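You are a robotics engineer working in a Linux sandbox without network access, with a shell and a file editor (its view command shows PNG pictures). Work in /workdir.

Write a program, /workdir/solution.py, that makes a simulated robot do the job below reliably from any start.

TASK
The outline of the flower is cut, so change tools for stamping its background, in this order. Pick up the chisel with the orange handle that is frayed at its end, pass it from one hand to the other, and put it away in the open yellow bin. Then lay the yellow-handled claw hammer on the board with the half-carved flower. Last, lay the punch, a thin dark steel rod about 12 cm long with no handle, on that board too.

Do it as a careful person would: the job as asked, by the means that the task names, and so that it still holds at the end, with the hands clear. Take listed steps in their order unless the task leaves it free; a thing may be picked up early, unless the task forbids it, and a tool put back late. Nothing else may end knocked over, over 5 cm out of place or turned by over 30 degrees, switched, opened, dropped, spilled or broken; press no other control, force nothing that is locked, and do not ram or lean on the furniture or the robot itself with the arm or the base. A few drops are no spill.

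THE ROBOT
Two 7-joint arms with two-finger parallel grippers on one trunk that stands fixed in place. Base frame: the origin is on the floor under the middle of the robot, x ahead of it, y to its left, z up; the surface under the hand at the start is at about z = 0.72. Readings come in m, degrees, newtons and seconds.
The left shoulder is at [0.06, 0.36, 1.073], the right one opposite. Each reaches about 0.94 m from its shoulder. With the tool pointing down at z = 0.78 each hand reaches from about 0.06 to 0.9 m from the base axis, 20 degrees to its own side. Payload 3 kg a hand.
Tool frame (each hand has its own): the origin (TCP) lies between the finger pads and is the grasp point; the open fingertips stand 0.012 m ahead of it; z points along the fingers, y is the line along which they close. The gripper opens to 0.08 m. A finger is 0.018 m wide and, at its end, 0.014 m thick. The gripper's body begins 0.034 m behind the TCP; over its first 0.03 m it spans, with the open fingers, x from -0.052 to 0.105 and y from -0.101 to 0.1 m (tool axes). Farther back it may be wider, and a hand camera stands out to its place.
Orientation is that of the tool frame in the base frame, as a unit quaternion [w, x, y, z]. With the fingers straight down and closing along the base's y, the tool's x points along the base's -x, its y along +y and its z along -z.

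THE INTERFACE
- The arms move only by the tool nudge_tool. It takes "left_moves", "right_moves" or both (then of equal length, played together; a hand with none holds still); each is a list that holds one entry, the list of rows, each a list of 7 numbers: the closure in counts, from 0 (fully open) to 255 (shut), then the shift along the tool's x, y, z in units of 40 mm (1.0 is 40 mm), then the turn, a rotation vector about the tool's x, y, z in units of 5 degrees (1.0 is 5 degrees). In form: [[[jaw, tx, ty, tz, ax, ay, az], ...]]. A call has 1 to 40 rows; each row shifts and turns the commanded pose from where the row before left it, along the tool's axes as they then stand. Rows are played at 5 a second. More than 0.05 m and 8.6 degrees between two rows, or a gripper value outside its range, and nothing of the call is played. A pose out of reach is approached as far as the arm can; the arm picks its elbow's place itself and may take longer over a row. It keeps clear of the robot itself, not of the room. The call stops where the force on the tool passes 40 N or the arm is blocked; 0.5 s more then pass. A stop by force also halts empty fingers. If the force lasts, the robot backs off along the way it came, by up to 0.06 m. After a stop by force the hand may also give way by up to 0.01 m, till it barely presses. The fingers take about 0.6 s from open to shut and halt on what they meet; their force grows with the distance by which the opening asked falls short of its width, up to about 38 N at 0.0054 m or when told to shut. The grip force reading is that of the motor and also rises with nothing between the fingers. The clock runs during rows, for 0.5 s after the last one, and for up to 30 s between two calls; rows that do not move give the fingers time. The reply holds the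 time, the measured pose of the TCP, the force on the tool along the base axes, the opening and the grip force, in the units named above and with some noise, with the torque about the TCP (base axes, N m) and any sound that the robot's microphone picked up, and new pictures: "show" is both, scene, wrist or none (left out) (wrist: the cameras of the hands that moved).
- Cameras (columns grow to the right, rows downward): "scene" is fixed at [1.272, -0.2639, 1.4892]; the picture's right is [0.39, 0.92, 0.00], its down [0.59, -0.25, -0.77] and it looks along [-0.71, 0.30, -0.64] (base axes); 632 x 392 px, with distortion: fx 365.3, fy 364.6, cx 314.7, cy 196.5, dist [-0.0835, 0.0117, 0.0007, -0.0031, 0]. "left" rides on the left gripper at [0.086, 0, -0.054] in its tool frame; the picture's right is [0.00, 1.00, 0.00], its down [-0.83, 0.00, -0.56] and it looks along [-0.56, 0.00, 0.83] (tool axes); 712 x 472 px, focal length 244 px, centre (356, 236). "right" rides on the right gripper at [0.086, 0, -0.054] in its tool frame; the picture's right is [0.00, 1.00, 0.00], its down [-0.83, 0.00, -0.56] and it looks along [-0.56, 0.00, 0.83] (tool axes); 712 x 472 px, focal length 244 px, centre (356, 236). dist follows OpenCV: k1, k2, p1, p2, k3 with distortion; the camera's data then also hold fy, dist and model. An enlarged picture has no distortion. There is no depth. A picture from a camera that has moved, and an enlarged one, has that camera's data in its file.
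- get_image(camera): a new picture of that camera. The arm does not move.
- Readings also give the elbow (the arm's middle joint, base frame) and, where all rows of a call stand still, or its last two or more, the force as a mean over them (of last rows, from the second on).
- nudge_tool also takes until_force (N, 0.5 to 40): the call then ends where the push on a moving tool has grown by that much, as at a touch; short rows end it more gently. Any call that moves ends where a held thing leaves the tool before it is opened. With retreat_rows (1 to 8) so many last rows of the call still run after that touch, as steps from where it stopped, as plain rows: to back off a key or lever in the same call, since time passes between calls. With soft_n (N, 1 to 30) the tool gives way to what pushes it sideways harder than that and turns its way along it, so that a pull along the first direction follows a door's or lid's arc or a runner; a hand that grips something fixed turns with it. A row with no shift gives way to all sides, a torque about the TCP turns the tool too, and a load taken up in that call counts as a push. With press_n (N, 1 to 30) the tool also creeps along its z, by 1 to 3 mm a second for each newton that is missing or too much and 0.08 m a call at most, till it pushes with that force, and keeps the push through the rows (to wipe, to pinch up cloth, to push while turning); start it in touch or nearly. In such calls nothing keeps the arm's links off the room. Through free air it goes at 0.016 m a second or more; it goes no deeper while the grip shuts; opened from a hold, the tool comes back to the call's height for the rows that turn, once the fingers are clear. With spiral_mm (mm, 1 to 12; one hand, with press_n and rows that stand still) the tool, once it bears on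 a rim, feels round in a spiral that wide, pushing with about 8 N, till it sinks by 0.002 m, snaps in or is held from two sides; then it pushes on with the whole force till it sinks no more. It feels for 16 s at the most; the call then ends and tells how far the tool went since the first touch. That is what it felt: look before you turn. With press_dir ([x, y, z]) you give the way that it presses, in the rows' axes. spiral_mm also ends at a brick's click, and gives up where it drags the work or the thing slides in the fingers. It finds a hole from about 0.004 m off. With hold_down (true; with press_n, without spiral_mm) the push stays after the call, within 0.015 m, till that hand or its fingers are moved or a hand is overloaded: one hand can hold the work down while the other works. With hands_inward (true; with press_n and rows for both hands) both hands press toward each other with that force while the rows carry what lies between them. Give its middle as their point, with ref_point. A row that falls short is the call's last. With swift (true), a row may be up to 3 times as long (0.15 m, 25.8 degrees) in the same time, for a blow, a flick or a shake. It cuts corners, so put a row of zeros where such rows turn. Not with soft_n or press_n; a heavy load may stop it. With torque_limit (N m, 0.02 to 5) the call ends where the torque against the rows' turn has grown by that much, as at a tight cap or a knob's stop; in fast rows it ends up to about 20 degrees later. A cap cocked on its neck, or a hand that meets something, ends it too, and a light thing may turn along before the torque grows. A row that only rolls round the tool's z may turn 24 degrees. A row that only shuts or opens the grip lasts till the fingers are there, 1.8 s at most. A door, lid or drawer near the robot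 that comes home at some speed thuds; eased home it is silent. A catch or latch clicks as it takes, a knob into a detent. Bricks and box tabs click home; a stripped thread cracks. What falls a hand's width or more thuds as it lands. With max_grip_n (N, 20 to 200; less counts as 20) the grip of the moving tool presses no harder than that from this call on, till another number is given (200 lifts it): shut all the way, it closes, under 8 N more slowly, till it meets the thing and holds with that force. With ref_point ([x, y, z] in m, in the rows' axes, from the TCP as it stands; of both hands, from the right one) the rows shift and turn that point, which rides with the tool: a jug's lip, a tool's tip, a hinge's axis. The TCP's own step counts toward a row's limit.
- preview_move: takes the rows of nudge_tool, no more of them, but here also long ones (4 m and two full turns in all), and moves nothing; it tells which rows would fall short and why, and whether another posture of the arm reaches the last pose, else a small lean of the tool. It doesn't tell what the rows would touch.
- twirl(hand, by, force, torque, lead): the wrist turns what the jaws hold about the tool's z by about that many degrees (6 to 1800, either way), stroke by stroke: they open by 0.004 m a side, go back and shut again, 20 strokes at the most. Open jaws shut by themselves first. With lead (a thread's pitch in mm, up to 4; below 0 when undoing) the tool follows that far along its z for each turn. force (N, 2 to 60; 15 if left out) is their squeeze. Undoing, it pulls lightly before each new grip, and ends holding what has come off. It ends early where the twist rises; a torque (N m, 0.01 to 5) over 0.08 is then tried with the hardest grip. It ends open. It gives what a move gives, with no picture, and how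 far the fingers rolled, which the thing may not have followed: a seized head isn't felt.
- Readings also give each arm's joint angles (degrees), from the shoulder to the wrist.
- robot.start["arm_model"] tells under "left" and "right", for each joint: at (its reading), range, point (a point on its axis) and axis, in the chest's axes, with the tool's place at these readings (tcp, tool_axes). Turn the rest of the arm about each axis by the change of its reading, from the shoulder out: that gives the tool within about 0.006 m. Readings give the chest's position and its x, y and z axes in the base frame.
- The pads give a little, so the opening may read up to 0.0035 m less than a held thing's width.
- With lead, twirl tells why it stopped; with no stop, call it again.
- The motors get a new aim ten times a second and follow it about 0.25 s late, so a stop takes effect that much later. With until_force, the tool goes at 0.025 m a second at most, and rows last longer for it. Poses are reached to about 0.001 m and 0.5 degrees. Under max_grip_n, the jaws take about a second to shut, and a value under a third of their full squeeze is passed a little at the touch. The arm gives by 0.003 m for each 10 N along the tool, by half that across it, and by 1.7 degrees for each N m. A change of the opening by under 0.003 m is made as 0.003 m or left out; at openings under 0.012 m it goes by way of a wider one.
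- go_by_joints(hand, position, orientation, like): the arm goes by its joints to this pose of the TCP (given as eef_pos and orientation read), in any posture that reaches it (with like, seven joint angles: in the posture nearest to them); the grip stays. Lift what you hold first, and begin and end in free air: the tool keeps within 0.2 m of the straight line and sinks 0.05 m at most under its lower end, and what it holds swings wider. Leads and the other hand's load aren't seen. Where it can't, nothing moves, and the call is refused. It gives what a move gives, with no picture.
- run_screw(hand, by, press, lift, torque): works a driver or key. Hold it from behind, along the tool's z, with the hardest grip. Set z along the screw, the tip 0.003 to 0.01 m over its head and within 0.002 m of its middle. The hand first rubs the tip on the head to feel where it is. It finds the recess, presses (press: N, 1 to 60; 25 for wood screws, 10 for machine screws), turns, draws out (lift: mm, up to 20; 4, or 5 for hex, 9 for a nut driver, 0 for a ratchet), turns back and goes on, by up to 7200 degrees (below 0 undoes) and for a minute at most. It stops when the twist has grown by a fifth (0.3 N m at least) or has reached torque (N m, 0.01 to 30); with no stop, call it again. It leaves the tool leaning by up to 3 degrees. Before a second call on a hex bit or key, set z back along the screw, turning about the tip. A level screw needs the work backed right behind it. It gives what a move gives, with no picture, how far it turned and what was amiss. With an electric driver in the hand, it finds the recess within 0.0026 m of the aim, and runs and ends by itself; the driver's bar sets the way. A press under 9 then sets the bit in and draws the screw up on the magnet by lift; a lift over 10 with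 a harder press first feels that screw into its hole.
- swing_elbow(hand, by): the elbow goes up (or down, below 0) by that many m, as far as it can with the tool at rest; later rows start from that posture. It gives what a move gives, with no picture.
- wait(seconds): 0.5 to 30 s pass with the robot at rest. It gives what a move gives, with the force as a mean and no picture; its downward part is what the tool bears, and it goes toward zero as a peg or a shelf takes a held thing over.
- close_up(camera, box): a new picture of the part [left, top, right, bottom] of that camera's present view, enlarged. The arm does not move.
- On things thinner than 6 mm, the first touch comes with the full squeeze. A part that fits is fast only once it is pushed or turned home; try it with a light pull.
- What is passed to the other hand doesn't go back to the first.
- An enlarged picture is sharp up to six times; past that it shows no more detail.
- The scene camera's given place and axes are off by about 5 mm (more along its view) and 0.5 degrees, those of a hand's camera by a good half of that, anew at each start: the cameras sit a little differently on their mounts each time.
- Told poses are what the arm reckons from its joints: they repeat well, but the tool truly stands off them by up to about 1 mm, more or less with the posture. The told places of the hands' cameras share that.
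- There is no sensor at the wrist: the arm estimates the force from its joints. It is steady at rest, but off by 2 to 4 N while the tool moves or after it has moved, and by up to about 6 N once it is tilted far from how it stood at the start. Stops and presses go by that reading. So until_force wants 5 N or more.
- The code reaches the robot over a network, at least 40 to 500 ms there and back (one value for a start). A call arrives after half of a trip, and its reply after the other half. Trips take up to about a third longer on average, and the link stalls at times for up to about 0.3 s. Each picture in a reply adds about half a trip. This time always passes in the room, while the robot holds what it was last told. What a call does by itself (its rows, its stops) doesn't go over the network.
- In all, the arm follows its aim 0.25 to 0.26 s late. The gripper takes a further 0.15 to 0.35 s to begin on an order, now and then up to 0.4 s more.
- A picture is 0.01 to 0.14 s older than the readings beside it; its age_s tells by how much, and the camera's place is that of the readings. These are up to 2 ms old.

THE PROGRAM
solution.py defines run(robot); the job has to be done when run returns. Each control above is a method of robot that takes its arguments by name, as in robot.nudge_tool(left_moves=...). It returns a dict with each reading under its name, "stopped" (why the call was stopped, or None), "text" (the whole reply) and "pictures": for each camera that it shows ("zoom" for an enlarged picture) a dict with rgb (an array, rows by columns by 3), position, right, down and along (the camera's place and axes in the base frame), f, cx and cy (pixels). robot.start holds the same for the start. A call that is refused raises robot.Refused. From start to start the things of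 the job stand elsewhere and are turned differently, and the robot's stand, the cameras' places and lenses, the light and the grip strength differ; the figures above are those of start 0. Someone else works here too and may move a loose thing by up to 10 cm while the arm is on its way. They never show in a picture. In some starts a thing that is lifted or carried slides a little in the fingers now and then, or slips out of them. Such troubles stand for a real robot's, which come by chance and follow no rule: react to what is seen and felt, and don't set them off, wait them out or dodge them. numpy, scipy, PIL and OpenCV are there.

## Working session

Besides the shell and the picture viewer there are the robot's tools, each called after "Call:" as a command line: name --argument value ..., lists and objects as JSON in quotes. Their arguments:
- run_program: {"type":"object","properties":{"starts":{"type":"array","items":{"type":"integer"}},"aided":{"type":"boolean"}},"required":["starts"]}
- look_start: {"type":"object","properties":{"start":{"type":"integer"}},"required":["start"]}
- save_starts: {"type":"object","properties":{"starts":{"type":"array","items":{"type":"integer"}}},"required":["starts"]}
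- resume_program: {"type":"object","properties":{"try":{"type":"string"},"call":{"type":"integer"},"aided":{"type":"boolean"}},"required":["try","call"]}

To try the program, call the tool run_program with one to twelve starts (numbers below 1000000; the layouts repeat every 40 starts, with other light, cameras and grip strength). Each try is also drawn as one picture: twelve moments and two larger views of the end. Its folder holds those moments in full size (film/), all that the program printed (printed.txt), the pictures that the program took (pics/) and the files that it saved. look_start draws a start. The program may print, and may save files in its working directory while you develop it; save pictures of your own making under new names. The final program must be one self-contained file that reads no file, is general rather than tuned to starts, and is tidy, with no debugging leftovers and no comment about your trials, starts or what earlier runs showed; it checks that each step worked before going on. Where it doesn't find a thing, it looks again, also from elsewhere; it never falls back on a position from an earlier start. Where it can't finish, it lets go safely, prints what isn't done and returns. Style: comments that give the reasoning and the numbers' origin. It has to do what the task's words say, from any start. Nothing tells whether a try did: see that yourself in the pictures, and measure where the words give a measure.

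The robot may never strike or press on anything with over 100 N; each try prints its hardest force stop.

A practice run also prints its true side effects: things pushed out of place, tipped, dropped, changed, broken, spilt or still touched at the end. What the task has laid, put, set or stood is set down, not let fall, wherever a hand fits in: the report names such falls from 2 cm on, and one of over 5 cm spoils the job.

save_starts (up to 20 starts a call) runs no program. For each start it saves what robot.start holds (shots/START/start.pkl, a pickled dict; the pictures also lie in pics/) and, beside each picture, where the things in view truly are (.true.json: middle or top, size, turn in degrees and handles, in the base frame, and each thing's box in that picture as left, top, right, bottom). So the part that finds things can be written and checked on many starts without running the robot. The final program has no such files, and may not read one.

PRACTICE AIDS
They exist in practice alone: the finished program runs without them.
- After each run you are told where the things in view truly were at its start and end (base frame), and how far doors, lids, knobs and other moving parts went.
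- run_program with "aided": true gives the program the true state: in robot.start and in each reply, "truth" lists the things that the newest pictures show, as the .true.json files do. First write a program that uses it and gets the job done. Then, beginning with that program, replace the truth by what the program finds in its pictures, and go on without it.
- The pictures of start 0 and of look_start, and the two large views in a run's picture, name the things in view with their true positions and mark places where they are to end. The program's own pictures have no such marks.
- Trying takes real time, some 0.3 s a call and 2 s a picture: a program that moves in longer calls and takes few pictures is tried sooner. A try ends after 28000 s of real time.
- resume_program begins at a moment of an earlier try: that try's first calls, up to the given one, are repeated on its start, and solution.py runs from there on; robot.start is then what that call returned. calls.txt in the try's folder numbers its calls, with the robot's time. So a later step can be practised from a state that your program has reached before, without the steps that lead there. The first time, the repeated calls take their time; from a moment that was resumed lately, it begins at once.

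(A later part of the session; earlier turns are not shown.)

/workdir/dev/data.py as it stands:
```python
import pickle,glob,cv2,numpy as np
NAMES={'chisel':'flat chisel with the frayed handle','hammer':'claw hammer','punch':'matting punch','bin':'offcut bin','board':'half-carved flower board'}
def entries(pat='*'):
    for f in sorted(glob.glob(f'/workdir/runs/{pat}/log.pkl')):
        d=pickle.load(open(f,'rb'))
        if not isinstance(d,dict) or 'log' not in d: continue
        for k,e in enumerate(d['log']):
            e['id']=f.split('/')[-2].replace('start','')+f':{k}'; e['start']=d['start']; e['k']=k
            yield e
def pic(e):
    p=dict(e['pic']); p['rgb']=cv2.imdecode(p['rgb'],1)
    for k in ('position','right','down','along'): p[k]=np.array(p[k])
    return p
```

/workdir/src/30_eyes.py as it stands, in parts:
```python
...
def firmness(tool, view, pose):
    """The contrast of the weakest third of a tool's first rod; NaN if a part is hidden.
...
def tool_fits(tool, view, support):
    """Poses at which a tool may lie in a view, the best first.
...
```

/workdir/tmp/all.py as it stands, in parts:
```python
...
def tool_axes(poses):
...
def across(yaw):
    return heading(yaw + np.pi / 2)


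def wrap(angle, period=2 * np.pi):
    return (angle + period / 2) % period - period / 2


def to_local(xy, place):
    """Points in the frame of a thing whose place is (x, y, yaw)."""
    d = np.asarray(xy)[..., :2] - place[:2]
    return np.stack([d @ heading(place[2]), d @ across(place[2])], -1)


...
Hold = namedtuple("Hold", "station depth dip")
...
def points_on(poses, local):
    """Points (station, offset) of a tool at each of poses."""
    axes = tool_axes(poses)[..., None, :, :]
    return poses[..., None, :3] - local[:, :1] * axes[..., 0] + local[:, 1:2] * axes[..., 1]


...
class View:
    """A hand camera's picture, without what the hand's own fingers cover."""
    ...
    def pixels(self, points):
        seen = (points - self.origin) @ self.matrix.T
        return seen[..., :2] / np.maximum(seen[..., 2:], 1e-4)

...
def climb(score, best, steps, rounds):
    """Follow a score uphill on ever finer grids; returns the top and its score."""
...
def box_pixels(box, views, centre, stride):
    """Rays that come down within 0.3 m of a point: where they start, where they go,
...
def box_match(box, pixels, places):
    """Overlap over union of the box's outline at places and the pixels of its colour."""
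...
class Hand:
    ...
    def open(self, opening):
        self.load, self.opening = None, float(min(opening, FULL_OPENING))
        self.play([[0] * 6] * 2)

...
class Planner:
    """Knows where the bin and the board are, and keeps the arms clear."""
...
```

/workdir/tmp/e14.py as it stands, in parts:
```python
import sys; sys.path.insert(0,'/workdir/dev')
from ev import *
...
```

Call:
run_program --starts '[45,46]' --aided true

```text
start 45: the program ran to its end; ended at 301 s after 121 calls; force stops 0; side effects: none; picture: runs/018_start45/film.png
truly, at the start (base frame, m): flat chisel with the frayed handle middle [0.677, -0.325, 0.734], turned 100.0 degrees; offcut bin middle [0.459, 0.217, 0.783], turned -20.0 degrees; claw hammer middle [0.797, 0.041, 0.734], turned 102.0 degrees; half-carved flower board middle [0.489, -0.192, 0.729], turned -99.0 degrees; matting punch middle [0.778, 0.303, 0.725], turned 46.0 degrees; wood chip middle [0.52, 0.395, 0.721], turned -161.0 degrees; folded sanding pad middle [0.688, -0.219, 0.724]; wood chip middle [0.41, 0.405, 0.721], turned -105.0 degrees; pencil middle [0.555, 0.51, 0.724], turned 93.0 degrees; pink table cover middle [0.591, -0.225, 0.699], its own corners [[0.968, -0.503, 0.595], [0.968, 0.17, 0.72], [0.345, 0.158, 0.595], [0.311, -0.529, 0.56]], 76% lying open; gouge middle [0.746, 0.403, 0.732], turned -179.0 degrees
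truly, at the end (base frame, m): flat chisel with the frayed handle middle [0.474, 0.174, 0.769], turned -92.0 degrees; offcut bin middle [0.457, 0.211, 0.783], turned -21.0 degrees; claw hammer middle [0.501, -0.188, 0.752], turned -10.0 degrees; half-carved flower board middle [0.49, -0.192, 0.729], turned -100.0 degrees; matting punch middle [0.426, -0.206, 0.743], turned 80.0 degrees; practice blank middle [0.445, 0.6, 0.729], turned 92.0 degrees; pencil middle [0.555, 0.51, 0.724], turned 93.0 degrees; wood chip middle [0.52, 0.395, 0.721], turned -161.0 degrees; wooden mallet middle [0.75, 0.705, 0.75], turned -178.0 degrees
.198] s0.20 fnan | [ 0.647 -0.214] s0.20 fnan | [ 0.695 -0.206] s0.20 fnan err [363.9 226.5 100.8] t=193 pic 28
Once more: the chisel is nowhere to be seen.
  tool_fits chisel [0.482 0.182] s0.43 f0.66 | [0.485 0.274] s0.31 f0.69 | [0.293 0.636] s0.24 fnan err [-8.6  6.5  2.9] t=199 pic 29
  tool_fits hammer [0.801 0.04 ] s0.64 f0.82 | [0.799 0.04 ] s0.63 f0.87 | [0.799 0.04 ] s0.63 f0.84 err [4.  3.2 0.7] t=207 pic 30
  approach hammer left [0.723 0.022 0.737] yaw 13 pitch 0 st -0.08 open 0.051 cost 1.0 t=213 pic 30
  confirm hammer OK s0.67 d [-0.2  0.4] -1.1 err [ 3.9  3.6 -0.4] t=213 pic 31
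  confirm hammer OK s0.56 d [-2.8 -1.3] 0.6 err [1.1 2.4 0.2] t=214 pic 32
  feel left False dz 0.0004 z 0.7374 F [-0.2 -0.1  0.2] {'creep': 0.005} t=219 pic 32
  shut left 0.0277 t=221 pic 32
   inhand left hammer off [ 0.02   0.007 -0.041] tilt 40 exp 0 w 0.0279 t=228
  find_box board [ 0.494 -0.188  1.404] err [-4.7  3.8 -0.5] t=228 pic 33
  feel left True dz 0.0374 z 0.7574 F [-0.6  0.4 -5.5] {'force': 12, 'creep': 0.049} t=236 pic 33
   MOVED claw hammer [0.504, -0.173, 0.887] -11.0 -> [0.5, -0.188, 0.752] -10.0 1
  find_box board [ 0.486 -0.186  1.396] err [-5.3 -3.7  0. ] t=246 pic 34
  confirm hammer OK s0.63 d [-4.  -2.6] 0.4 err [-0.3 -3.5  0.6] t=246 pic 34
  look_at_board hammer margin 0.012 t=246 pic 34
  tool_fits punch [0.781 0.304] s0.70 f0.61 | [0.78  0.304] s0.69 f0.63 | [0.667 0.404] s0.44 f0.00 err [ 2.8 -1.  -0.1] t=251 pic 35
  approach punch left [0.781 0.304 0.734] yaw -134 pitch 0 st 0.0 open 0.034 cost 0.4 t=259 pic 35
  confirm punch OK s0.71 d [-2.8 -1.3] -0.3 err [-0.  -2.3 -0.4] t=259 pic 36
  confirm punch OK s0.65 d [0.9 1.4] -1.5 err [ 0.9 -0.9 -2. ] t=261 pic 37
  feel left False dz -0.0003 z 0.7337 F [-0.3 -0.3  1.4] {'creep': 0.005} t=265 pic 37
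  shut left 0.0099 t=267 pic 37
   inhand left punch off [0.001 0.001 0.   ] tilt 1 exp 0 w 0.0099 t=278
  find_box board [ 0.494 -0.173  1.39 ] err [-19.1   1.5  -0.3] t=278 pic 38
  feel left True dz 0.0361 z 0.7531 F [-0.7  1.1  1.2] {'force': 8, 'creep': 0.049} t=286 pic 38
   MOVED matting punch [0.427, -0.205, 0.828] 80.0 -> [0.426, -0.206, 0.743] 80.0 0
  find_box board [ 0.487 -0.185  1.396] err [-6.7 -4.   0. ] t=297 pic 39
  confirm hammer OK s0.66 d [0.7 0.9] -0.0 err [ 0.5 -3.5  0.6] t=297 pic 39
  confirm punch OK s0.84 d [ 1.2 -1.8] 0.7 err [-1.   2.   0.6] t=297 pic 39
  look_at_board hammer margin 0.011 punch margin 0.023 t=297 pic 39
The job is done.
real 636 cpu 78 t=301

start 46: the program ran to its end; ended at 214 s after 87 calls; force stops 0; side effects: none; picture: runs/018_start46/film.png
truly, at the start (base frame, m): flat chisel with the frayed handle middle [0.578, -0.275, 0.734], turned 101.0 degrees; offcut bin middle [0.581, 0.329, 0.782], turned 90.0 degrees; claw hammer middle [0.697, 0.091, 0.734], turned 102.0 degrees; half-carved flower board middle [0.357, -0.153, 0.729], turned 71.0 degrees; matting punch middle [0.815, 0.304, 0.725], turned 109.0 degrees; folded sanding pad middle [0.588, -0.169, 0.724]; pink table cover middle [0.491, -0.175, 0.699], its own corners [[0.868, -0.453, 0.595], [0.868, 0.22, 0.72], [0.247, 0.208, 0.595], [0.21, -0.477, 0.559]], 76% lying open; wrapped sweet middle [0.621, 0.002, 0.726], turned 140.0 degrees; wood chip middle [0.42, 0.445, 0.721], turned -161.0 degrees
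truly, at the end (base frame, m): flat chisel with the frayed handle middle [0.578, 0.316, 0.736], turned -166.0 degrees; offcut bin middle [0.581, 0.329, 0.783], turned 90.0 degrees; claw hammer middle [0.349, -0.154, 0.752], turned 161.0 degrees; half-carved flower board middle [0.357, -0.153, 0.729], turned 71.0 degrees; matting punch middle [0.41, -0.172, 0.743], turned 70.0 degrees; pencil middle [0.455, 0.56, 0.724], turned 93.0 degrees; practice blank middle [0.345, 0.65, 0.729], turned 92.0 degrees; wood chip middle [0.495, 0.69, 0.721], turned 95.0 degrees; gouge middle [0.646, 0.453, 0.732], turned -179.0 degrees; narrow chisel middle [0.681, 0.501, 0.732], turned -174.0 degrees; diamond honing plate middle [0.67, 0.625, 0.728], turned -180.0 degrees; wooden mallet middle [0.65, 0.755, 0.75], turned -178.0 degrees
truly, parts that move: right bench drawer slides from 0 (shut) to 300 (open) mm: 0 at the start, 0 to 0 on the way, 0 at the end
.56 | [0.633 0.459] s0.29 f0.24 err [-1.   2.7  2.3] t=108 pic 10
  find_box bin [ 0.582  0.332 -0.003] err [ 0.9  2.7 -0.2] t=108 pic 10
  tool_fits hammer [0.698 0.088] s0.63 f0.83 | [0.698 0.089] s0.63 f0.83 | [0.641 0.077] s0.37 f0.83 err [ 0.8  2.3 -0.9] t=116 pic 11
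  approach hammer left [0.62  0.073 0.737] yaw -169 pitch 0 st -0.08 open 0.051 cost 1.3 t=122 pic 11
  confirm hammer OK s0.43 d [-4.3 -3. ] 0.1 err [-3.6 -0.7 -0.8] t=122 pic 12
  confirm hammer OK s0.43 d [-1.1  0.6] 0.2 err [-4.7 -0.  -0.6] t=124 pic 13
  feel left False dz -0.0003 z 0.7367 F [-0.4  3.2  2.8] {'creep': 0.005} t=128 pic 13
  shut left 0.0276 t=130 pic 13
   inhand left hammer off [ 0.004 -0.006 -0.   ] tilt 1 exp 0 w 0.0276 t=136
  find_box board [ 0.353 -0.159  1.235] err [-6.8  2.  -0.3] t=136 pic 14
  feel left True dz 0.0351 z 0.7551 F [ 0.5  0.7 -2.4] {'force': 12, 'creep': 0.049} t=144 pic 14
   MOVED claw hammer [0.349, -0.153, 0.843] 161.0 -> [0.349, -0.154, 0.752] 161.0 1
  find_box board [ 0.358 -0.154  1.229] err [-0.4 -0.8 -0.6] t=156 pic 15
  confirm hammer NO s0.33 d [50.4  1.8] 0.3 err [ -53.9   -1.5 -179.9] t=156 pic 15
  tool_fits hammer [ 0.356 -0.153] s0.65 f0.68 | [0.426 0.044] s0.34 fnan | [ 0.337 -0.21 ] s0.32 f0.73 err [ 3.8 -1.4 -1. ] t=157 pic 16
  look_at_board hammer margin 0.014 t=157 pic 16
  tool_fits punch [0.812 0.306] s0.69 f0.62 | [0.812 0.304] s0.69 f0.55 | [0.667 0.224] s0.39 f0.00 err [ 3.   1.6 -0.9] t=166 pic 17
  approach punch left [0.813 0.305 0.735] yaw -57 pitch 10 st 0.0 open 0.040 cost 1.3 t=174 pic 17
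  confirm punch OK s0.68 d [-3.5  0.2] 0.5 err [-0.6  1.9 -0.4] t=174 pic 18
  confirm punch OK s0.62 d [ 6.1 -0.9] -1.5 err [ 5.6  1.  -1.8] t=176 pic 19
  feel left False dz 0.0004 z 0.7356 F [-0.5  1.5  1.7] {'creep': 0.005} t=180 pic 19
  shut left 0.0096 t=182 pic 19
   inhand left punch off [ 0.001 -0.     0.001] tilt 1 exp 0 w 0.0096 t=192
  find_box board [ 0.354 -0.152  1.216] err [ 0.5  3.2 -1.3] t=192 pic 20
  feel left True dz 0.0355 z 0.7537 F [-0.2  2.4  0.3] {'force': 8, 'creep': 0.049} t=200 pic 20
   MOVED matting punch [0.41, -0.172, 0.829] 71.0 -> [0.41, -0.172, 0.743] 70.0 0
  find_box board [ 0.357 -0.152  1.228] err [ 1.1 -0.  -0.7] t=210 pic 21
  confirm hammer OK s0.66 d [-2.2  0.4] 0.6 err [ 1.6 -1.  -0.4] t=210 pic 21
  confirm punch OK s0.83 d [-0.4  1.1] -0.3 err [-0.2 -0.9  0.1] t=210 pic 21
  look_at_board hammer margin 0.015 punch margin 0.025 t=210 pic 21
The job is done.
real 499 cpu 46 t=214
```

```bash
cd /workdir && head -60 runs/018_start45/printed.txt | cut -c1-220
```

```text
  find_box bin [0.462 0.229 1.203] err [-12.5  -1.8 178.9] t=8 pic 3
  find_box board [ 0.493 -0.19   1.4  ] err [-2.3  3.5 -0.8] t=8 pic 3
  tool_fits chisel [0.395 0.561] s0.18 f0.07 | [0.374 0.503] s0.17 f-0.08 | [0.449 0.589] s0.16 f-0.00 err [921.4 124.4 -13.7] t=8 pic 3
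  tool_fits chisel [0.734 0.407] s0.32 f0.09 | [0.728 0.407] s0.31 f0.10 | [0.633 0.182] s0.28 fnan err [ 711.3 -183.6   82.6] t=8 pic 3
  tool_fits chisel [ 0.68  -0.325] s0.68 f0.87 | [ 0.697 -0.419] s0.42 f0.76 | [ 0.794 -0.501] s0.20 fnan err [-0.4 -3.2  0.5] t=8 pic 3
  tool_fits chisel [ 0.682 -0.327] s0.81 f0.87 | [ 0.7   -0.427] s0.39 f0.87 | [ 0.661 -0.218] s0.32 f-0.00 err [-3.3 -5.   1. ] t=8 pic 3
  tool_fits hammer [0.774 0.409] s0.24 fnan | [0.827 0.387] s0.24 fnan | [0.88  0.386] s0.20 fnan err [ 54.  369.5 168.9] t=8 pic 3
  tool_fits hammer [0.804 0.041] s0.66 f0.77 | [0.804 0.041] s0.66 f0.77 | [0.804 0.041] s0.65 f0.78 err [6.6 3.2 0. ] t=8 pic 3
  tool_fits hammer [ 0.689 -0.365] s0.26 fnan | [0.829 0.149] s0.19 fnan | [ 0.728 -0.631] s0.18 fnan err [-190.  -369.7   89.1] t=8 pic 3
  tool_fits hammer [0.806 0.033] s0.65 f0.80 | [0.806 0.033] s0.65 f0.80 | [0.806 0.033] s0.64 f0.81 err [ 7.1 -4.2 -0.4] t=8 pic 3
  tool_fits punch [0.777 0.306] s0.65 f0.54 | [0.779 0.307] s0.64 f0.56 | [0.599 0.19 ] s0.45 f0.32 err [2.  2.7 0.5] t=8 pic 3
  tool_fits punch [0.779 0.308] s0.60 f0.46 | [0.778 0.307] s0.60 f0.45 | [ 0.971 -0.018] s0.46 f0.30 err [4.4 2.5 0.1] t=8 pic 3
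  tool_fits punch [ 0.671 -0.263] s0.58 f0.00 | [ 0.671 -0.261] s0.57 f0.00 | [0.592 0.179] s0.40 f0.14 err [-481.3 -315.9   55.8] t=8 pic 3
  tool_fits punch [ 0.671 -0.267] s0.64 f0.00 | [ 0.671 -0.265] s0.63 f0.00 | [ 0.974 -0.181] s0.42 f0.35 err [-484.1 -318.5   54.5] t=8 pic 3
  tool_fits chisel [ 0.679 -0.324] s0.79 f0.84 | [ 0.695 -0.42 ] s0.35 f0.69 | [0.932 0.091] s0.22 fnan err [ 0.1 -2.5  0.8] t=34 pic 4
  approach chisel right [ 0.687 -0.363  0.739] yaw 101 pitch 15 st -0.04 open 0.051 cost 1.4 t=41 pic 4
  confirm chisel OK s0.71 d [6.6 2.7] -0.7 err [6.7 0.3 0.1] t=41 pic 5
  confirm chisel OK s0.67 d [-0.4 -0.2] 0.2 err [6.3 0.1 0.3] t=43 pic 6
  feel right False dz 0.0004 z 0.7393 F [-2.8  2.8  0.6] {'creep': 0.005} t=48 pic 6
  shut right 0.0286 t=49 pic 6
   inhand right chisel off [ 0.007 -0.     0.005] tilt 11 exp 3 w 0.0286 t=51
  station_by_butt -0.040 -> -0.035 t=51 pic 7
   inhand right chisel off [0.002 0.    0.005] tilt 86 exp 90 w 0.0286 t=66
  station_by_butt -0.035 -> -0.033 t=66 pic 8
  feel left False dz -0.0004 z 0.9993 F [-0.6  1.   0.9] {} t=70 pic 8
  shut left 0.0046 t=72 pic 8
   inhand left chisel off [-0.    -0.001  0.001] tilt 91 exp 90 w 0.0032 t=82
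  find_box bin [0.46  0.214 4.35 ] err [ 2.3  1.6 -0.8] t=82 pic 9
Once more: the chisel slipped out of the fingers.
   MOVED flat chisel with the frayed handle [0.5, 0.282, 0.973] -37.0 -> [0.475, 0.174, 0.769] -92.0 45
   MOVED offcut bin [0.459, 0.217, 0.783] -20.0 -> [0.457, 0.211, 0.783] -21.0 0
  tool_fits chisel [0.478 0.27 ] s0.30 fnan | [0.478 0.158] s0.27 fnan | [0.431 0.553] s0.26 fnan err [ -96.    -0.3 -177.3] t=94 pic 10
  tool_fits chisel [0.469 0.172] s0.34 f0.69 | [0.472 0.259] s0.29 f0.70 | [0.721 0.398] s0.24 fnan err [ 1.9 -5.9 -2. ] t=98 pic 11
  tool_fits chisel [0.474 0.15 ] s0.38 f0.74 | [0.482 0.244] s0.28 f0.44 | [ 0.71  -0.054] s0.26 fnan err [24.3 -0.7 -0.2] t=101 pic 12
  tool_fits chisel [0.532 0.282] s0.28 fnan | [ 0.541 -0.288] s0.25 fnan | [0.429 0.282] s0.24 fnan err [-109.7   52.9  145.9] t=110 pic 13
  tool_fits chisel [0.442 0.188] s0.32 f0.55 | [0.782 0.457] s0.27 f0.17 | [0.474 0.268] s0.25 f0.56 err [-12.7 -33.3 -22. ] t=119 pic 14
  tool_fits chisel [0.468 0.251] s0.33 f0.77 | [0.451 0.155] s0.33 f0.81 | [ 0.499 -0.063] s0.27 fnan err [-76.5  -9.3 176. ] t=123 pic 15
  tool_fits chisel [ 0.539 -0.358] s0.26 fnan | [ 0.418 -0.286] s0.26 fnan | [ 0.418 -0.286] s0.26 fnan err [529.1  83.   -7.7] t=132 pic 16
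  tool_fits chisel [0.477 0.123] s0.44 f0.88 | [0.477 0.209] s0.30 f0.72 | [0.595 0.608] s0.22 fnan err [50.7  3.3  0.6] t=135 pic 17
  tool_fits chisel [ 0.568 -0.133] s0.25 f0.25 | [0.895 0.038] s0.22 fnan | [ 0.327 -0.023] s0.21 fnan err [304.  103.8 168.1] t=140 pic 18
  tool_fits chisel [0.732 0.406] s0.31 f0.07 | [0.768 0.456] s0.26 f0.04 | [0.962 0.177] s0.25 fnan err [-241.3  249.   -85.8] t=148 pic 19
  tool_fits chisel [0.459 0.084] s0.30 fnan | [0.498 0.099] s0.26 fnan | [0.851 0.407] s0.25 f0.23 err [ 90.  -13.3   0.1] t=153 pic 20
  tool_fits chisel [0.66  0.124] s0.23 fnan | [ 0.454 -0.103] s0.22 f0.20 | [ 0.445 -0.132] s0.21 f0.35 err [  43.9  186.6 -149.8] t=158 pic 21
  tool_fits chisel [0.733 0.404] s0.28 f0.14 | [0.842 0.053] s0.27 f0.04 | [0.768 0.451] s0.27 f0.20 err [-238.6  249.7  -85.3] t=163 pic 22
  tool_fits chisel [ 0.586 -0.139] s0.30 f0.35 | [ 0.407 -0.261] s0.24 fnan | [ 0.379 -0.188] s0.24 fnan err [308.8 121.5 169. ] t=171 pic 23
  tool_fits chisel [0.732 0.408] s0.35 f0.15 | [0.785 0.455] s0.29 f0.21 | [0.879 0.547] s0.25 f-0.00 err [-243.3  248.8  -87.6] t=176 pic 24
  tool_fits chisel [ 0.681 -0.012] s0.23 fnan | [ 0.562 -0.248] s0.23 fnan | [ 0.605 -0.055] s0.22 fnan err [178.7 212.4 -62.7] t=180 pic 25
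  tool_fits chisel [ 0.561 -0.172] s0.19 f0.23 | [ 0.407 -0.355] s0.17 f0.11 | [0.626 0.007] s0.17 f-0.00 err [343.1  98.  172.9] t=186 pic 26
  tool_fits chisel [ 0.561 -0.17 ] s0.23 fnan | [ 0.403 -0.336] s0.21 fnan | [ 0.531 -0.258] s0.21 fnan err [341.   97.5 173.1] t=189 pic 27
  tool_fits chisel [ 0.689 -0.198] s0.20 fnan | [ 0.647 -0.214] s0.20 fnan | [ 0.695 -0.206] s0.20 fnan err [363.9 226.5 100.8] t=193 pic 28
Once more: the chisel is nowhere to be seen.
  tool_fits chisel [0.482 0.182] s0.43 f0.66 | [0.485 0.274] s0.31 f0.69 | [0.293 0.636] s0.24 fnan err [-8.6  6.5  2.9] t=199 pic 29
  tool_fits hammer [0.801 0.04 ] s0.64 f0.82 | [0.799 0.04 ] s0.63 f0.87 | [0.799 0.04 ] s0.63 f0.84 err [4.  3.2 0.7] t=207 pic 30
  approach hammer left [0.723 0.022 0.737] yaw 13 pitch 0 st -0.08 open 0.051 cost 1.0 t=213 pic 30
  confirm hammer OK s0.67 d [-0.2  0.4] -1.1 err [ 3.9  3.6 -0.4] t=213 pic 31
  confirm hammer OK s0.56 d [-2.8 -1.3] 0.6 err [1.1 2.4 0.2] t=214 pic 32
  feel left False dz 0.0004 z 0.7374 F [-0.2 -0.1  0.2] {'creep': 0.005} t=219 pic 32
  shut left 0.0277 t=221 pic 32
   inhand left hammer off [ 0.02   0.007 -0.041] tilt 40 exp 0 w 0.0279 t=228
  find_box board [ 0.494 -0.188  1.404] err [-4.7  3.8 -0.5] t=228 pic 33
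```

View /workdir/runs/018_start45/film.png

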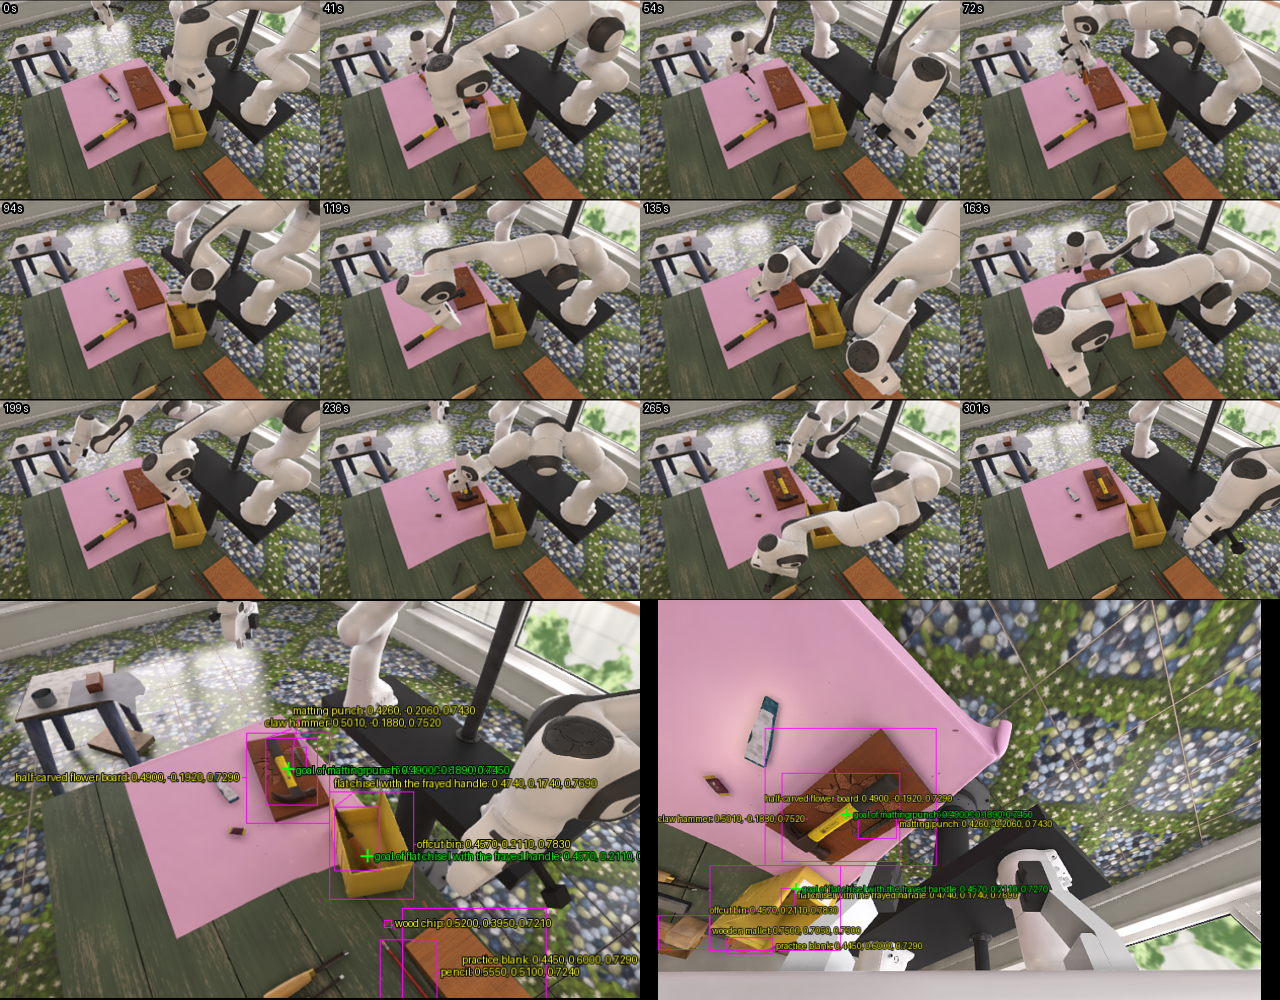

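```bash
cd /workdir && cat > dev/ev.py <<'EOF'
import sys,types,importlib.util,glob,time
sys.path[:0]=['/workdir','/workdir/dev']
from data import *
src=''.join(open(f).read() for f in sorted(glob.glob('/workdir/src/[0-6]*.py')))
S=types.ModuleType('S'); exec(compile(src,'/workdir/tmp/all.py','exec'),S.__dict__)
open('/workdir/tmp/all.py','w').write(src)
DEG=S.DEG
def fake_hand(e):
    h=e['hands'][e['cam']=='right']
    return types.SimpleNamespace(picture=lambda:pic(e),pose=h['pose'],axes=S.tool_axes(h['pose']),width=h['width'],hold=h['hold'] and S.Hold(*h['hold']),load=h['load'] and getattr(S,h['load'].upper()))
def view(e):
    return S.View(fake_hand(e))
def place(e,n):
    t=e['truth'][NAMES[n]]; y=(t['yaw']-90*(n in('hammer','bin')))*DEG; c=np.array(t['centre'][:2])
    if n=='hammer': c=c-0.005*S.across(y)
    return np.array([*c,y])
def support(e):
    plan=S.Planner([])
    plan.bin,plan.board=(e['bin'],e['board']) if e.get('bin') is not None else (place(e,'bin'),place(e,'board'))
    return plan.support
def err(p,t,period=2*np.pi):
    return np.r_[S.to_local(p,t)*1000,S.wrap(p[2]-t[2],period)/DEG]
def draw(v,rgb,tool,pose,col=(0,255,0)):
    for r in tool.rods:
        if r.colour:
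            q=v.pixels(S.points_on(pose,np.array([r.start,r.end]))).astype(int)
            cv2.line(rgb,tuple(map(int,q[0])),tuple(map(int,q[1])),col,1); cv2.circle(rgb,tuple(map(int,q[0])),2,col,1)
np.set_printoptions(precision=2,suppress=True,linewidth=200)
EOF
cat > dev/show.py <<'EOF'
import sys; sys.path.insert(0,'/workdir/dev')
from data import *
E=list(entries(sys.argv[1])); ks=list(map(int,sys.argv[2:])); ims=[]
for k in ks:
    im=pic(E[k])['rgb'][:,:,::-1].copy(); cv2.putText(im,f"{k} {E[k]['why']}",(5,18),0,0.55,(255,255,255),2); ims.append(im)
n=2 if len(ims)<=4 else 3
while len(ims)%n: ims.append(0*ims[0])
m=np.vstack([np.hstack(ims[i:i+n]) for i in range(0,len(ims),n)])
cv2.imwrite('/workdir/tmp/m.png',m)
EOF
python3 dev/show.py 018_start45 0 1 2 9 10 11
cat > tmp/t2.py <<'EOF'
import sys; sys.path.insert(0,'/workdir/dev')
from ev import *
E=list(entries('018_start45')); V=[view(e) for e in E[:4]]
t=place(E[3],'bin')
for vs in (V,V[:1],V[1:2],V[2:3],V[3:4]):
    px=S.box_pixels(S.BIN,vs,t[:2],4)
    for st in (t,t+[0,0,np.pi]):
        f=S.climb(lambda p:S.box_match(S.BIN,px,p),st,[0.015,0.015,0.1],12); print(len(vs),err(f.where,t),round(f.score,3))
EOF
python3 tmp/t2.py
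```

```text
4 [-3.66 -1.58 -0.81] 0.901
4 [-12.25  -1.97 178.93] 0.856
1 [-4.06 -0.48  0.  ] 0.942
1 [-17.9   -1.53 178.75] 0.867
1 [0. 0. 0.] 0.0
1 [   0.    0. -180.] 0.0
1 [-5.71 -0.08 -0.36] 0.854
1 [ -5.71  -0.08 179.64] 0.854
1 [0. 0. 0.] 0.0
1 [   0.    0. -180.] 0.0
```

View /workdir/tmp/m.png

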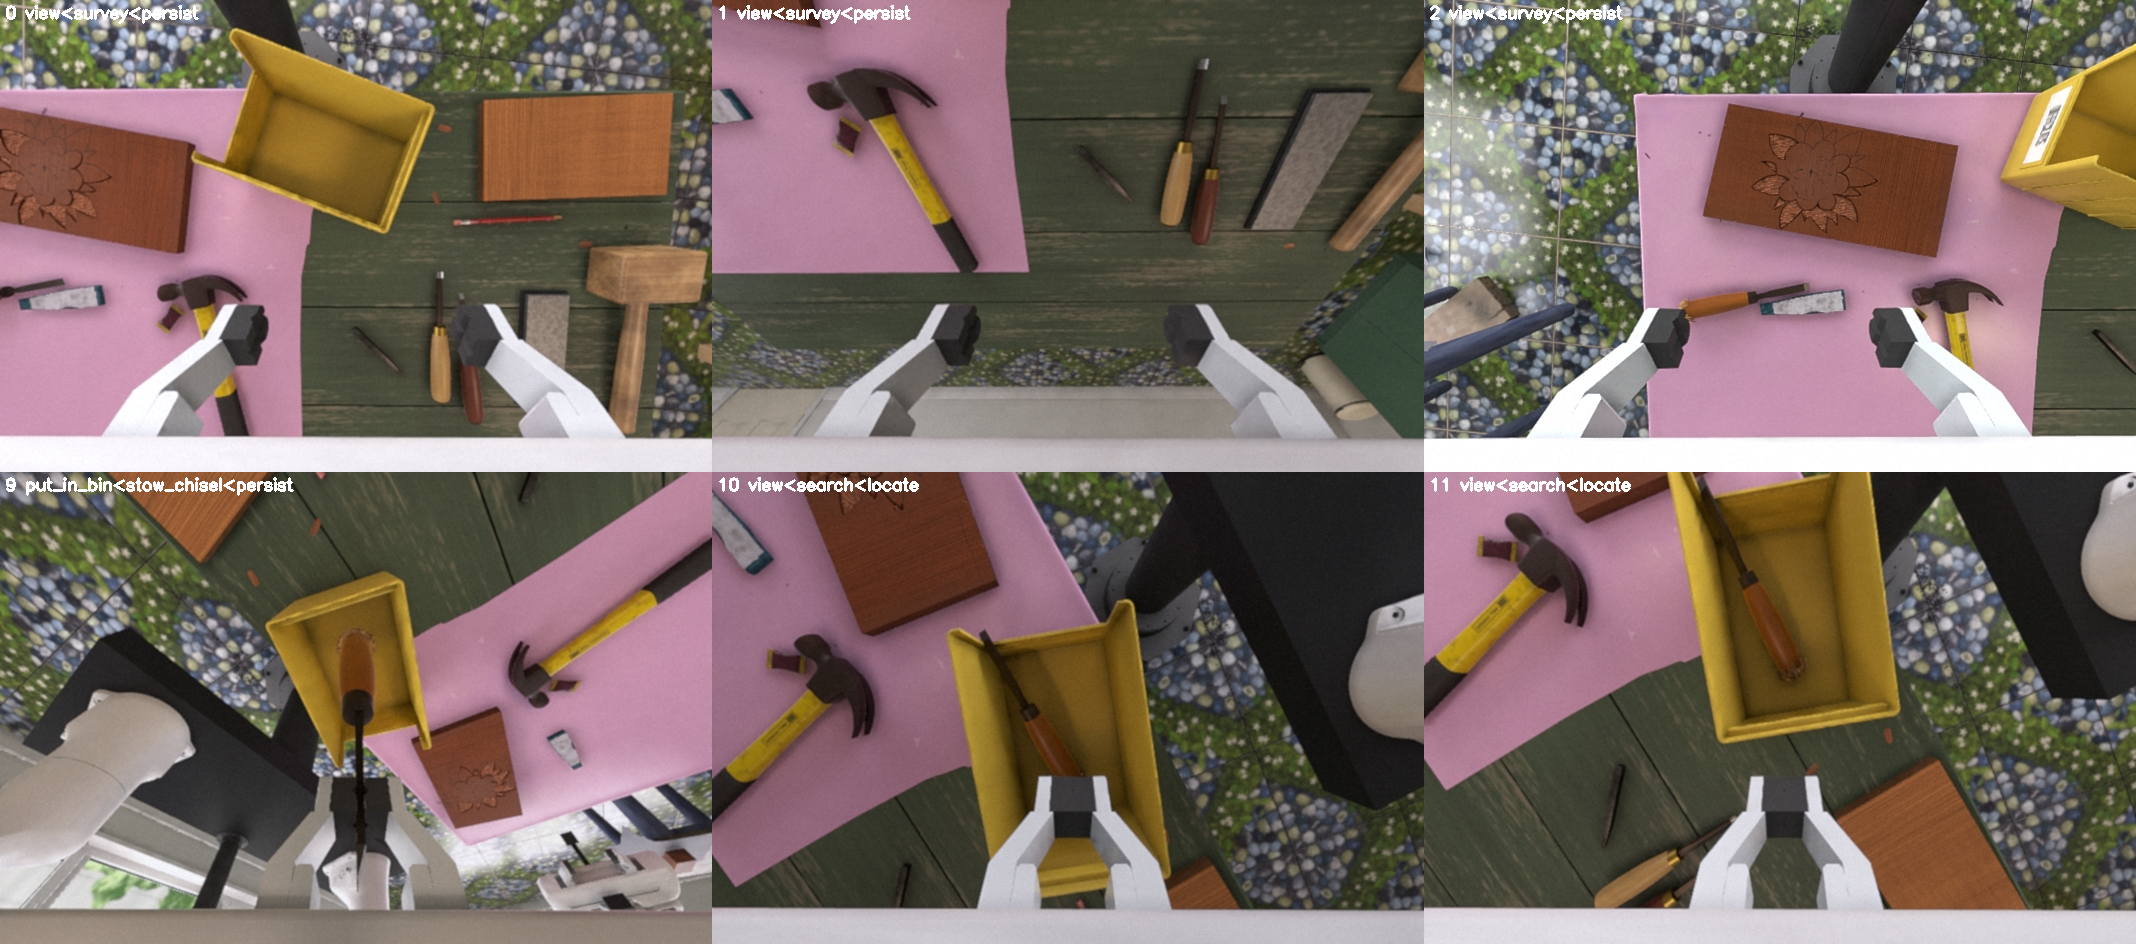

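```bash
cd /workdir && python3 dev/show.py 018_start46 11 12 13 14 18 19; head -40 runs/018_start46/printed.txt | cut -c1-200 | tail -28
```

```text
  tool_fits punch [ 0.864 -0.387] s0.58 f0.48 | [ 0.864 -0.385] s0.58 f0.47 | [ 0.554 -0.51 ] s0.48 f0.43 err [-669.   178.5  -17.8] t=12 pic 3
  tool_fits punch [ 0.872 -0.239] s0.48 f0.25 | [0.871 0.148] s0.47 f0.40 | [0.872 0.147] s0.47 f0.39 err [-531.9  122.5  -18.6] t=12 pic 3
  tool_fits chisel [ 0.579 -0.279] s0.70 f0.79 | [ 0.6   -0.367] s0.34 f0.64 | [ 0.848 -0.138] s0.24 fnan err [-4.2 -0.6 -1. ] t=37 pic 4
  approach chisel right [ 0.586 -0.318  0.739] yaw 100 pitch 15 st -0.04 open 0.051 cost 1.5 t=44 pic 4
  confirm chisel OK s0.65 d [ 8.7 -2.2] 0.2 err [ 4.5 -3.  -0.8] t=44 pic 5
  confirm chisel OK s0.65 d [ 0.5 -0.6] -0.3 err [ 5.  -3.5 -1.1] t=45 pic 6
  feel right False dz 0.0003 z 0.7392 F [ 0.6 -1.1 -1.9] {'creep': 0.005} t=50 pic 6
  shut right 0.0287 t=51 pic 6
   inhand right chisel off [0.005 0.001 0.001] tilt 13 exp 3 w 0.0287 t=53
  station_by_butt -0.040 -> -0.038 t=53 pic 7
   inhand right chisel off [0.003 0.001 0.001] tilt 90 exp 90 w 0.0287 t=67
  station_by_butt -0.038 -> -0.043 t=67 pic 8
  feel left False dz -0.0000 z 1.0074 F [0.7 0.4 0.3] {} t=70 pic 8
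  shut left 0.0051 t=72 pic 8
   inhand left chisel off [-0.001 -0.001  0.008] tilt 91 exp 90 w 0.003 t=80
  find_box bin [ 0.579  0.333 -0.003] err [-2.4  4.1 -0.2] t=80 pic 9
  feel left True dz 0.0300 z 0.9195 F [1.3 1.6 0.8] {'creep': 0.04} t=91 pic 9
  feel left False dz -0.0001 z 0.8876 F [ 0.4 -0.2 -3.4] {'force': 14} t=98 pic 9
  feel left False dz 0.0000 z 0.8135 F [1.8 0.8 1.3] {'force': 12, 'creep': 0.006} t=104 pic 9
   MOVED flat chisel with the frayed handle [0.642, 0.348, 0.967] -121.0 -> [0.578, 0.316, 0.736] -166.0 160
  tool_fits chisel [0.58  0.314] s0.37 f0.59 | [0.665 0.338] s0.29 f0.56 | [0.633 0.459] s0.29 f0.24 err [-1.   2.7  2.3] t=108 pic 10
  find_box bin [ 0.582  0.332 -0.003] err [ 0.9  2.7 -0.2] t=108 pic 10
  tool_fits hammer [0.698 0.088] s0.63 f0.83 | [0.698 0.089] s0.63 f0.83 | [0.641 0.077] s0.37 f0.83 err [ 0.8  2.3 -0.9] t=116 pic 11
  approach hammer left [0.62  0.073 0.737] yaw -169 pitch 0 st -0.08 open 0.051 cost 1.3 t=122 pic 11
  confirm hammer OK s0.43 d [-4.3 -3. ] 0.1 err [-3.6 -0.7 -0.8] t=122 pic 12
  confirm hammer OK s0.43 d [-1.1  0.6] 0.2 err [-4.7 -0.  -0.6] t=124 pic 13
  feel left False dz -0.0003 z 0.7367 F [-0.4  3.2  2.8] {'creep': 0.005} t=128 pic 13
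  shut left 0.0276 t=130 pic 13
```

View /workdir/tmp/m.png

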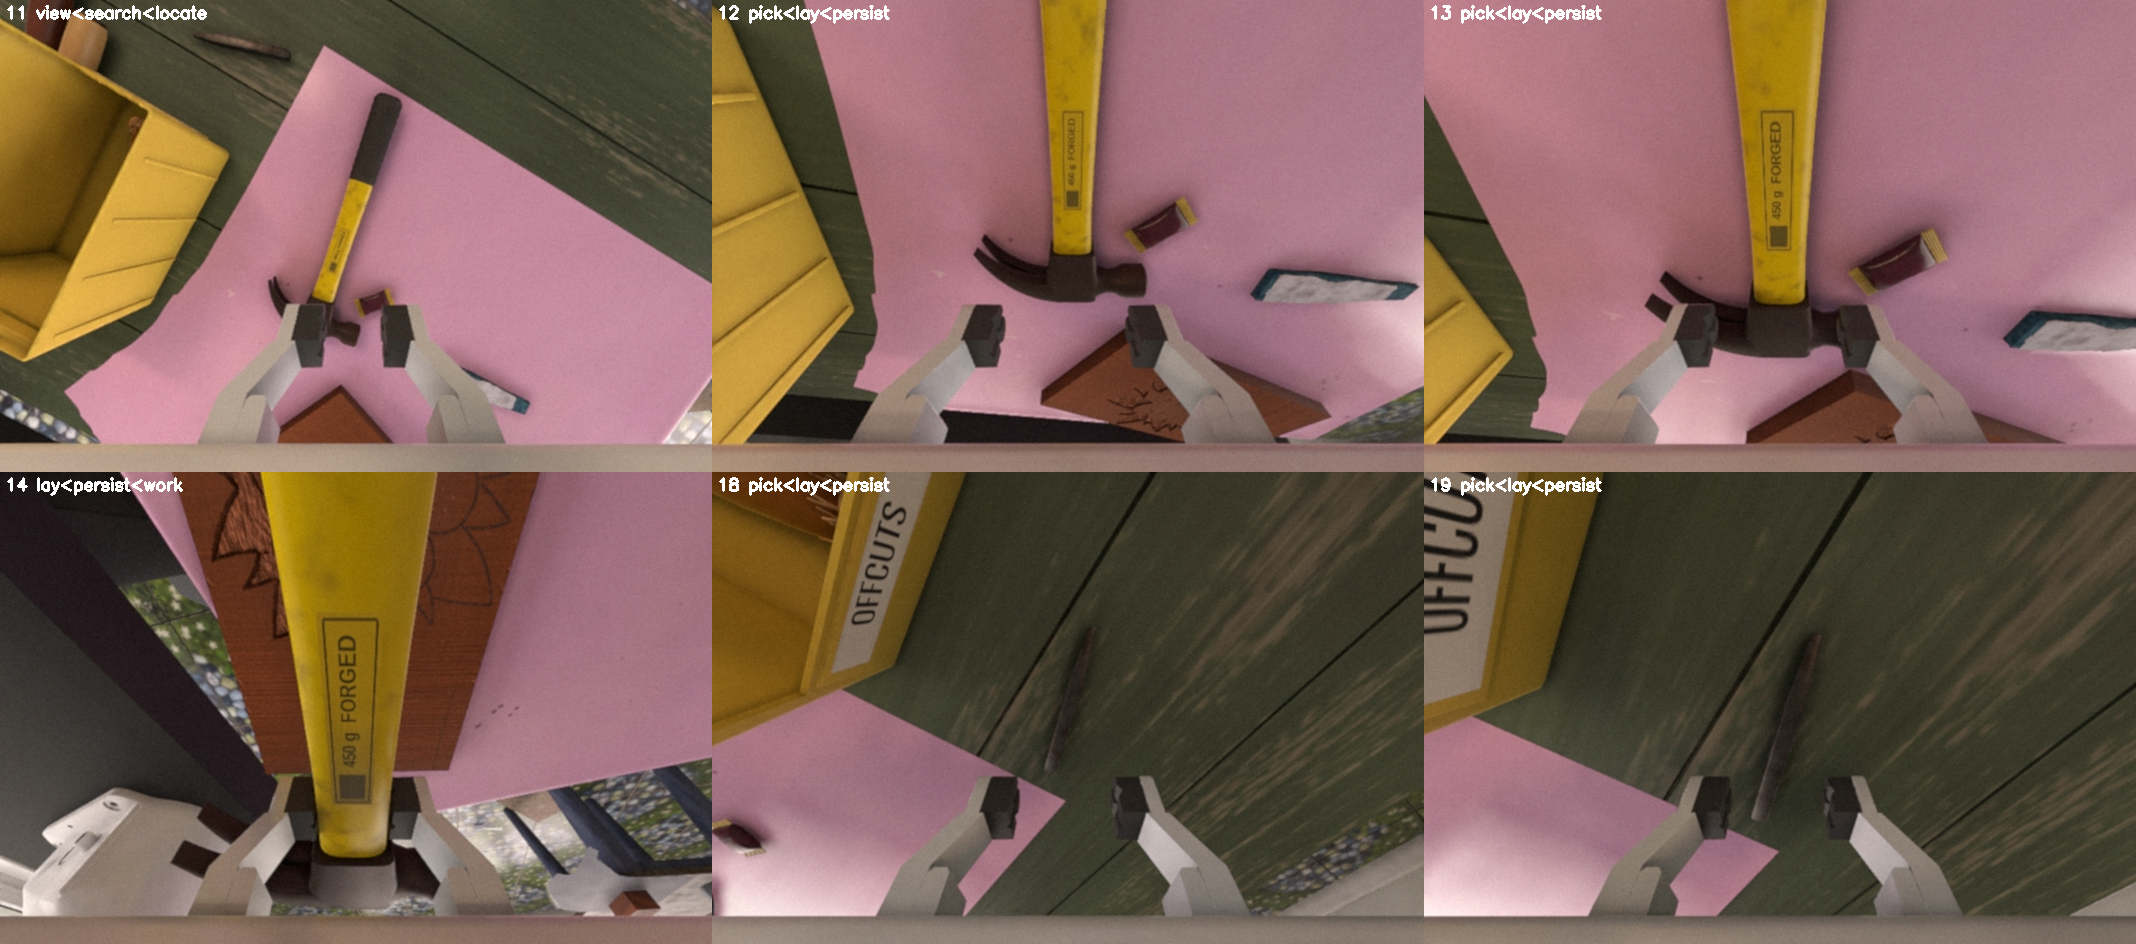

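```bash
cd /workdir && head -14 runs/018_start46/printed.txt | cut -c1-200 | tail -4; cat > tmp/t3.py <<'EOF'
import sys; sys.path.insert(0,'/workdir/dev')
from ev import *
E=list(entries('018_start46')); ims=[]
for e in E[:4]:
    v=view(e); rgb=pic(e)['rgb'][:,:,::-1].copy(); rgb=cv2.resize(rgb,None,fx=1.4,fy=1.4)
    for f in S.tool_fits(S.PUNCH,v,support(E[5])):
        fm=S.firmness(S.PUNCH,v,f.where)
        if fm>0.3:
            q=(v.pixels(S.points_on(f.where,np.array([[-.06,.012],[.06,.012]])))*1.4).astype(int)
            cv2.line(rgb,tuple(map(int,q[0])),tuple(map(int,q[1])),(0,255,255),1); cv2.putText(rgb,'%.2f %.2f'%(f.score,fm),tuple(map(int,q[0])),0,0.5,(0,255,255),1)
    ims.append(rgb)
cv2.imwrite('/workdir/tmp/m.png',np.vstack([np.hstack(ims[:2]),np.hstack(ims[2:])]))
EOF
python3 tmp/t3.py
```

```text
  tool_fits punch [0.816 0.3  ] s0.64 f0.42 | [0.816 0.301] s0.64 f0.44 | [0.619 0.22 ] s0.49 f0.00 err [-4.3  0.6  0.1] t=12 pic 3
  tool_fits punch [0.814 0.303] s0.61 f0.45 | [0.814 0.302] s0.58 f0.41 | [0.709 0.599] s0.54 f0.45 err [-0.3  1.3 -0.6] t=12 pic 3
  tool_fits punch [ 0.864 -0.387] s0.58 f0.48 | [ 0.864 -0.385] s0.58 f0.47 | [ 0.554 -0.51 ] s0.48 f0.43 err [-669.   178.5  -17.8] t=12 pic 3
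  tool_fits punch [ 0.872 -0.239] s0.48 f0.25 | [0.871 0.148] s0.47 f0.40 | [0.872 0.147] s0.47 f0.39 err [-531.9  122.5  -18.6] t=12 pic 3
```

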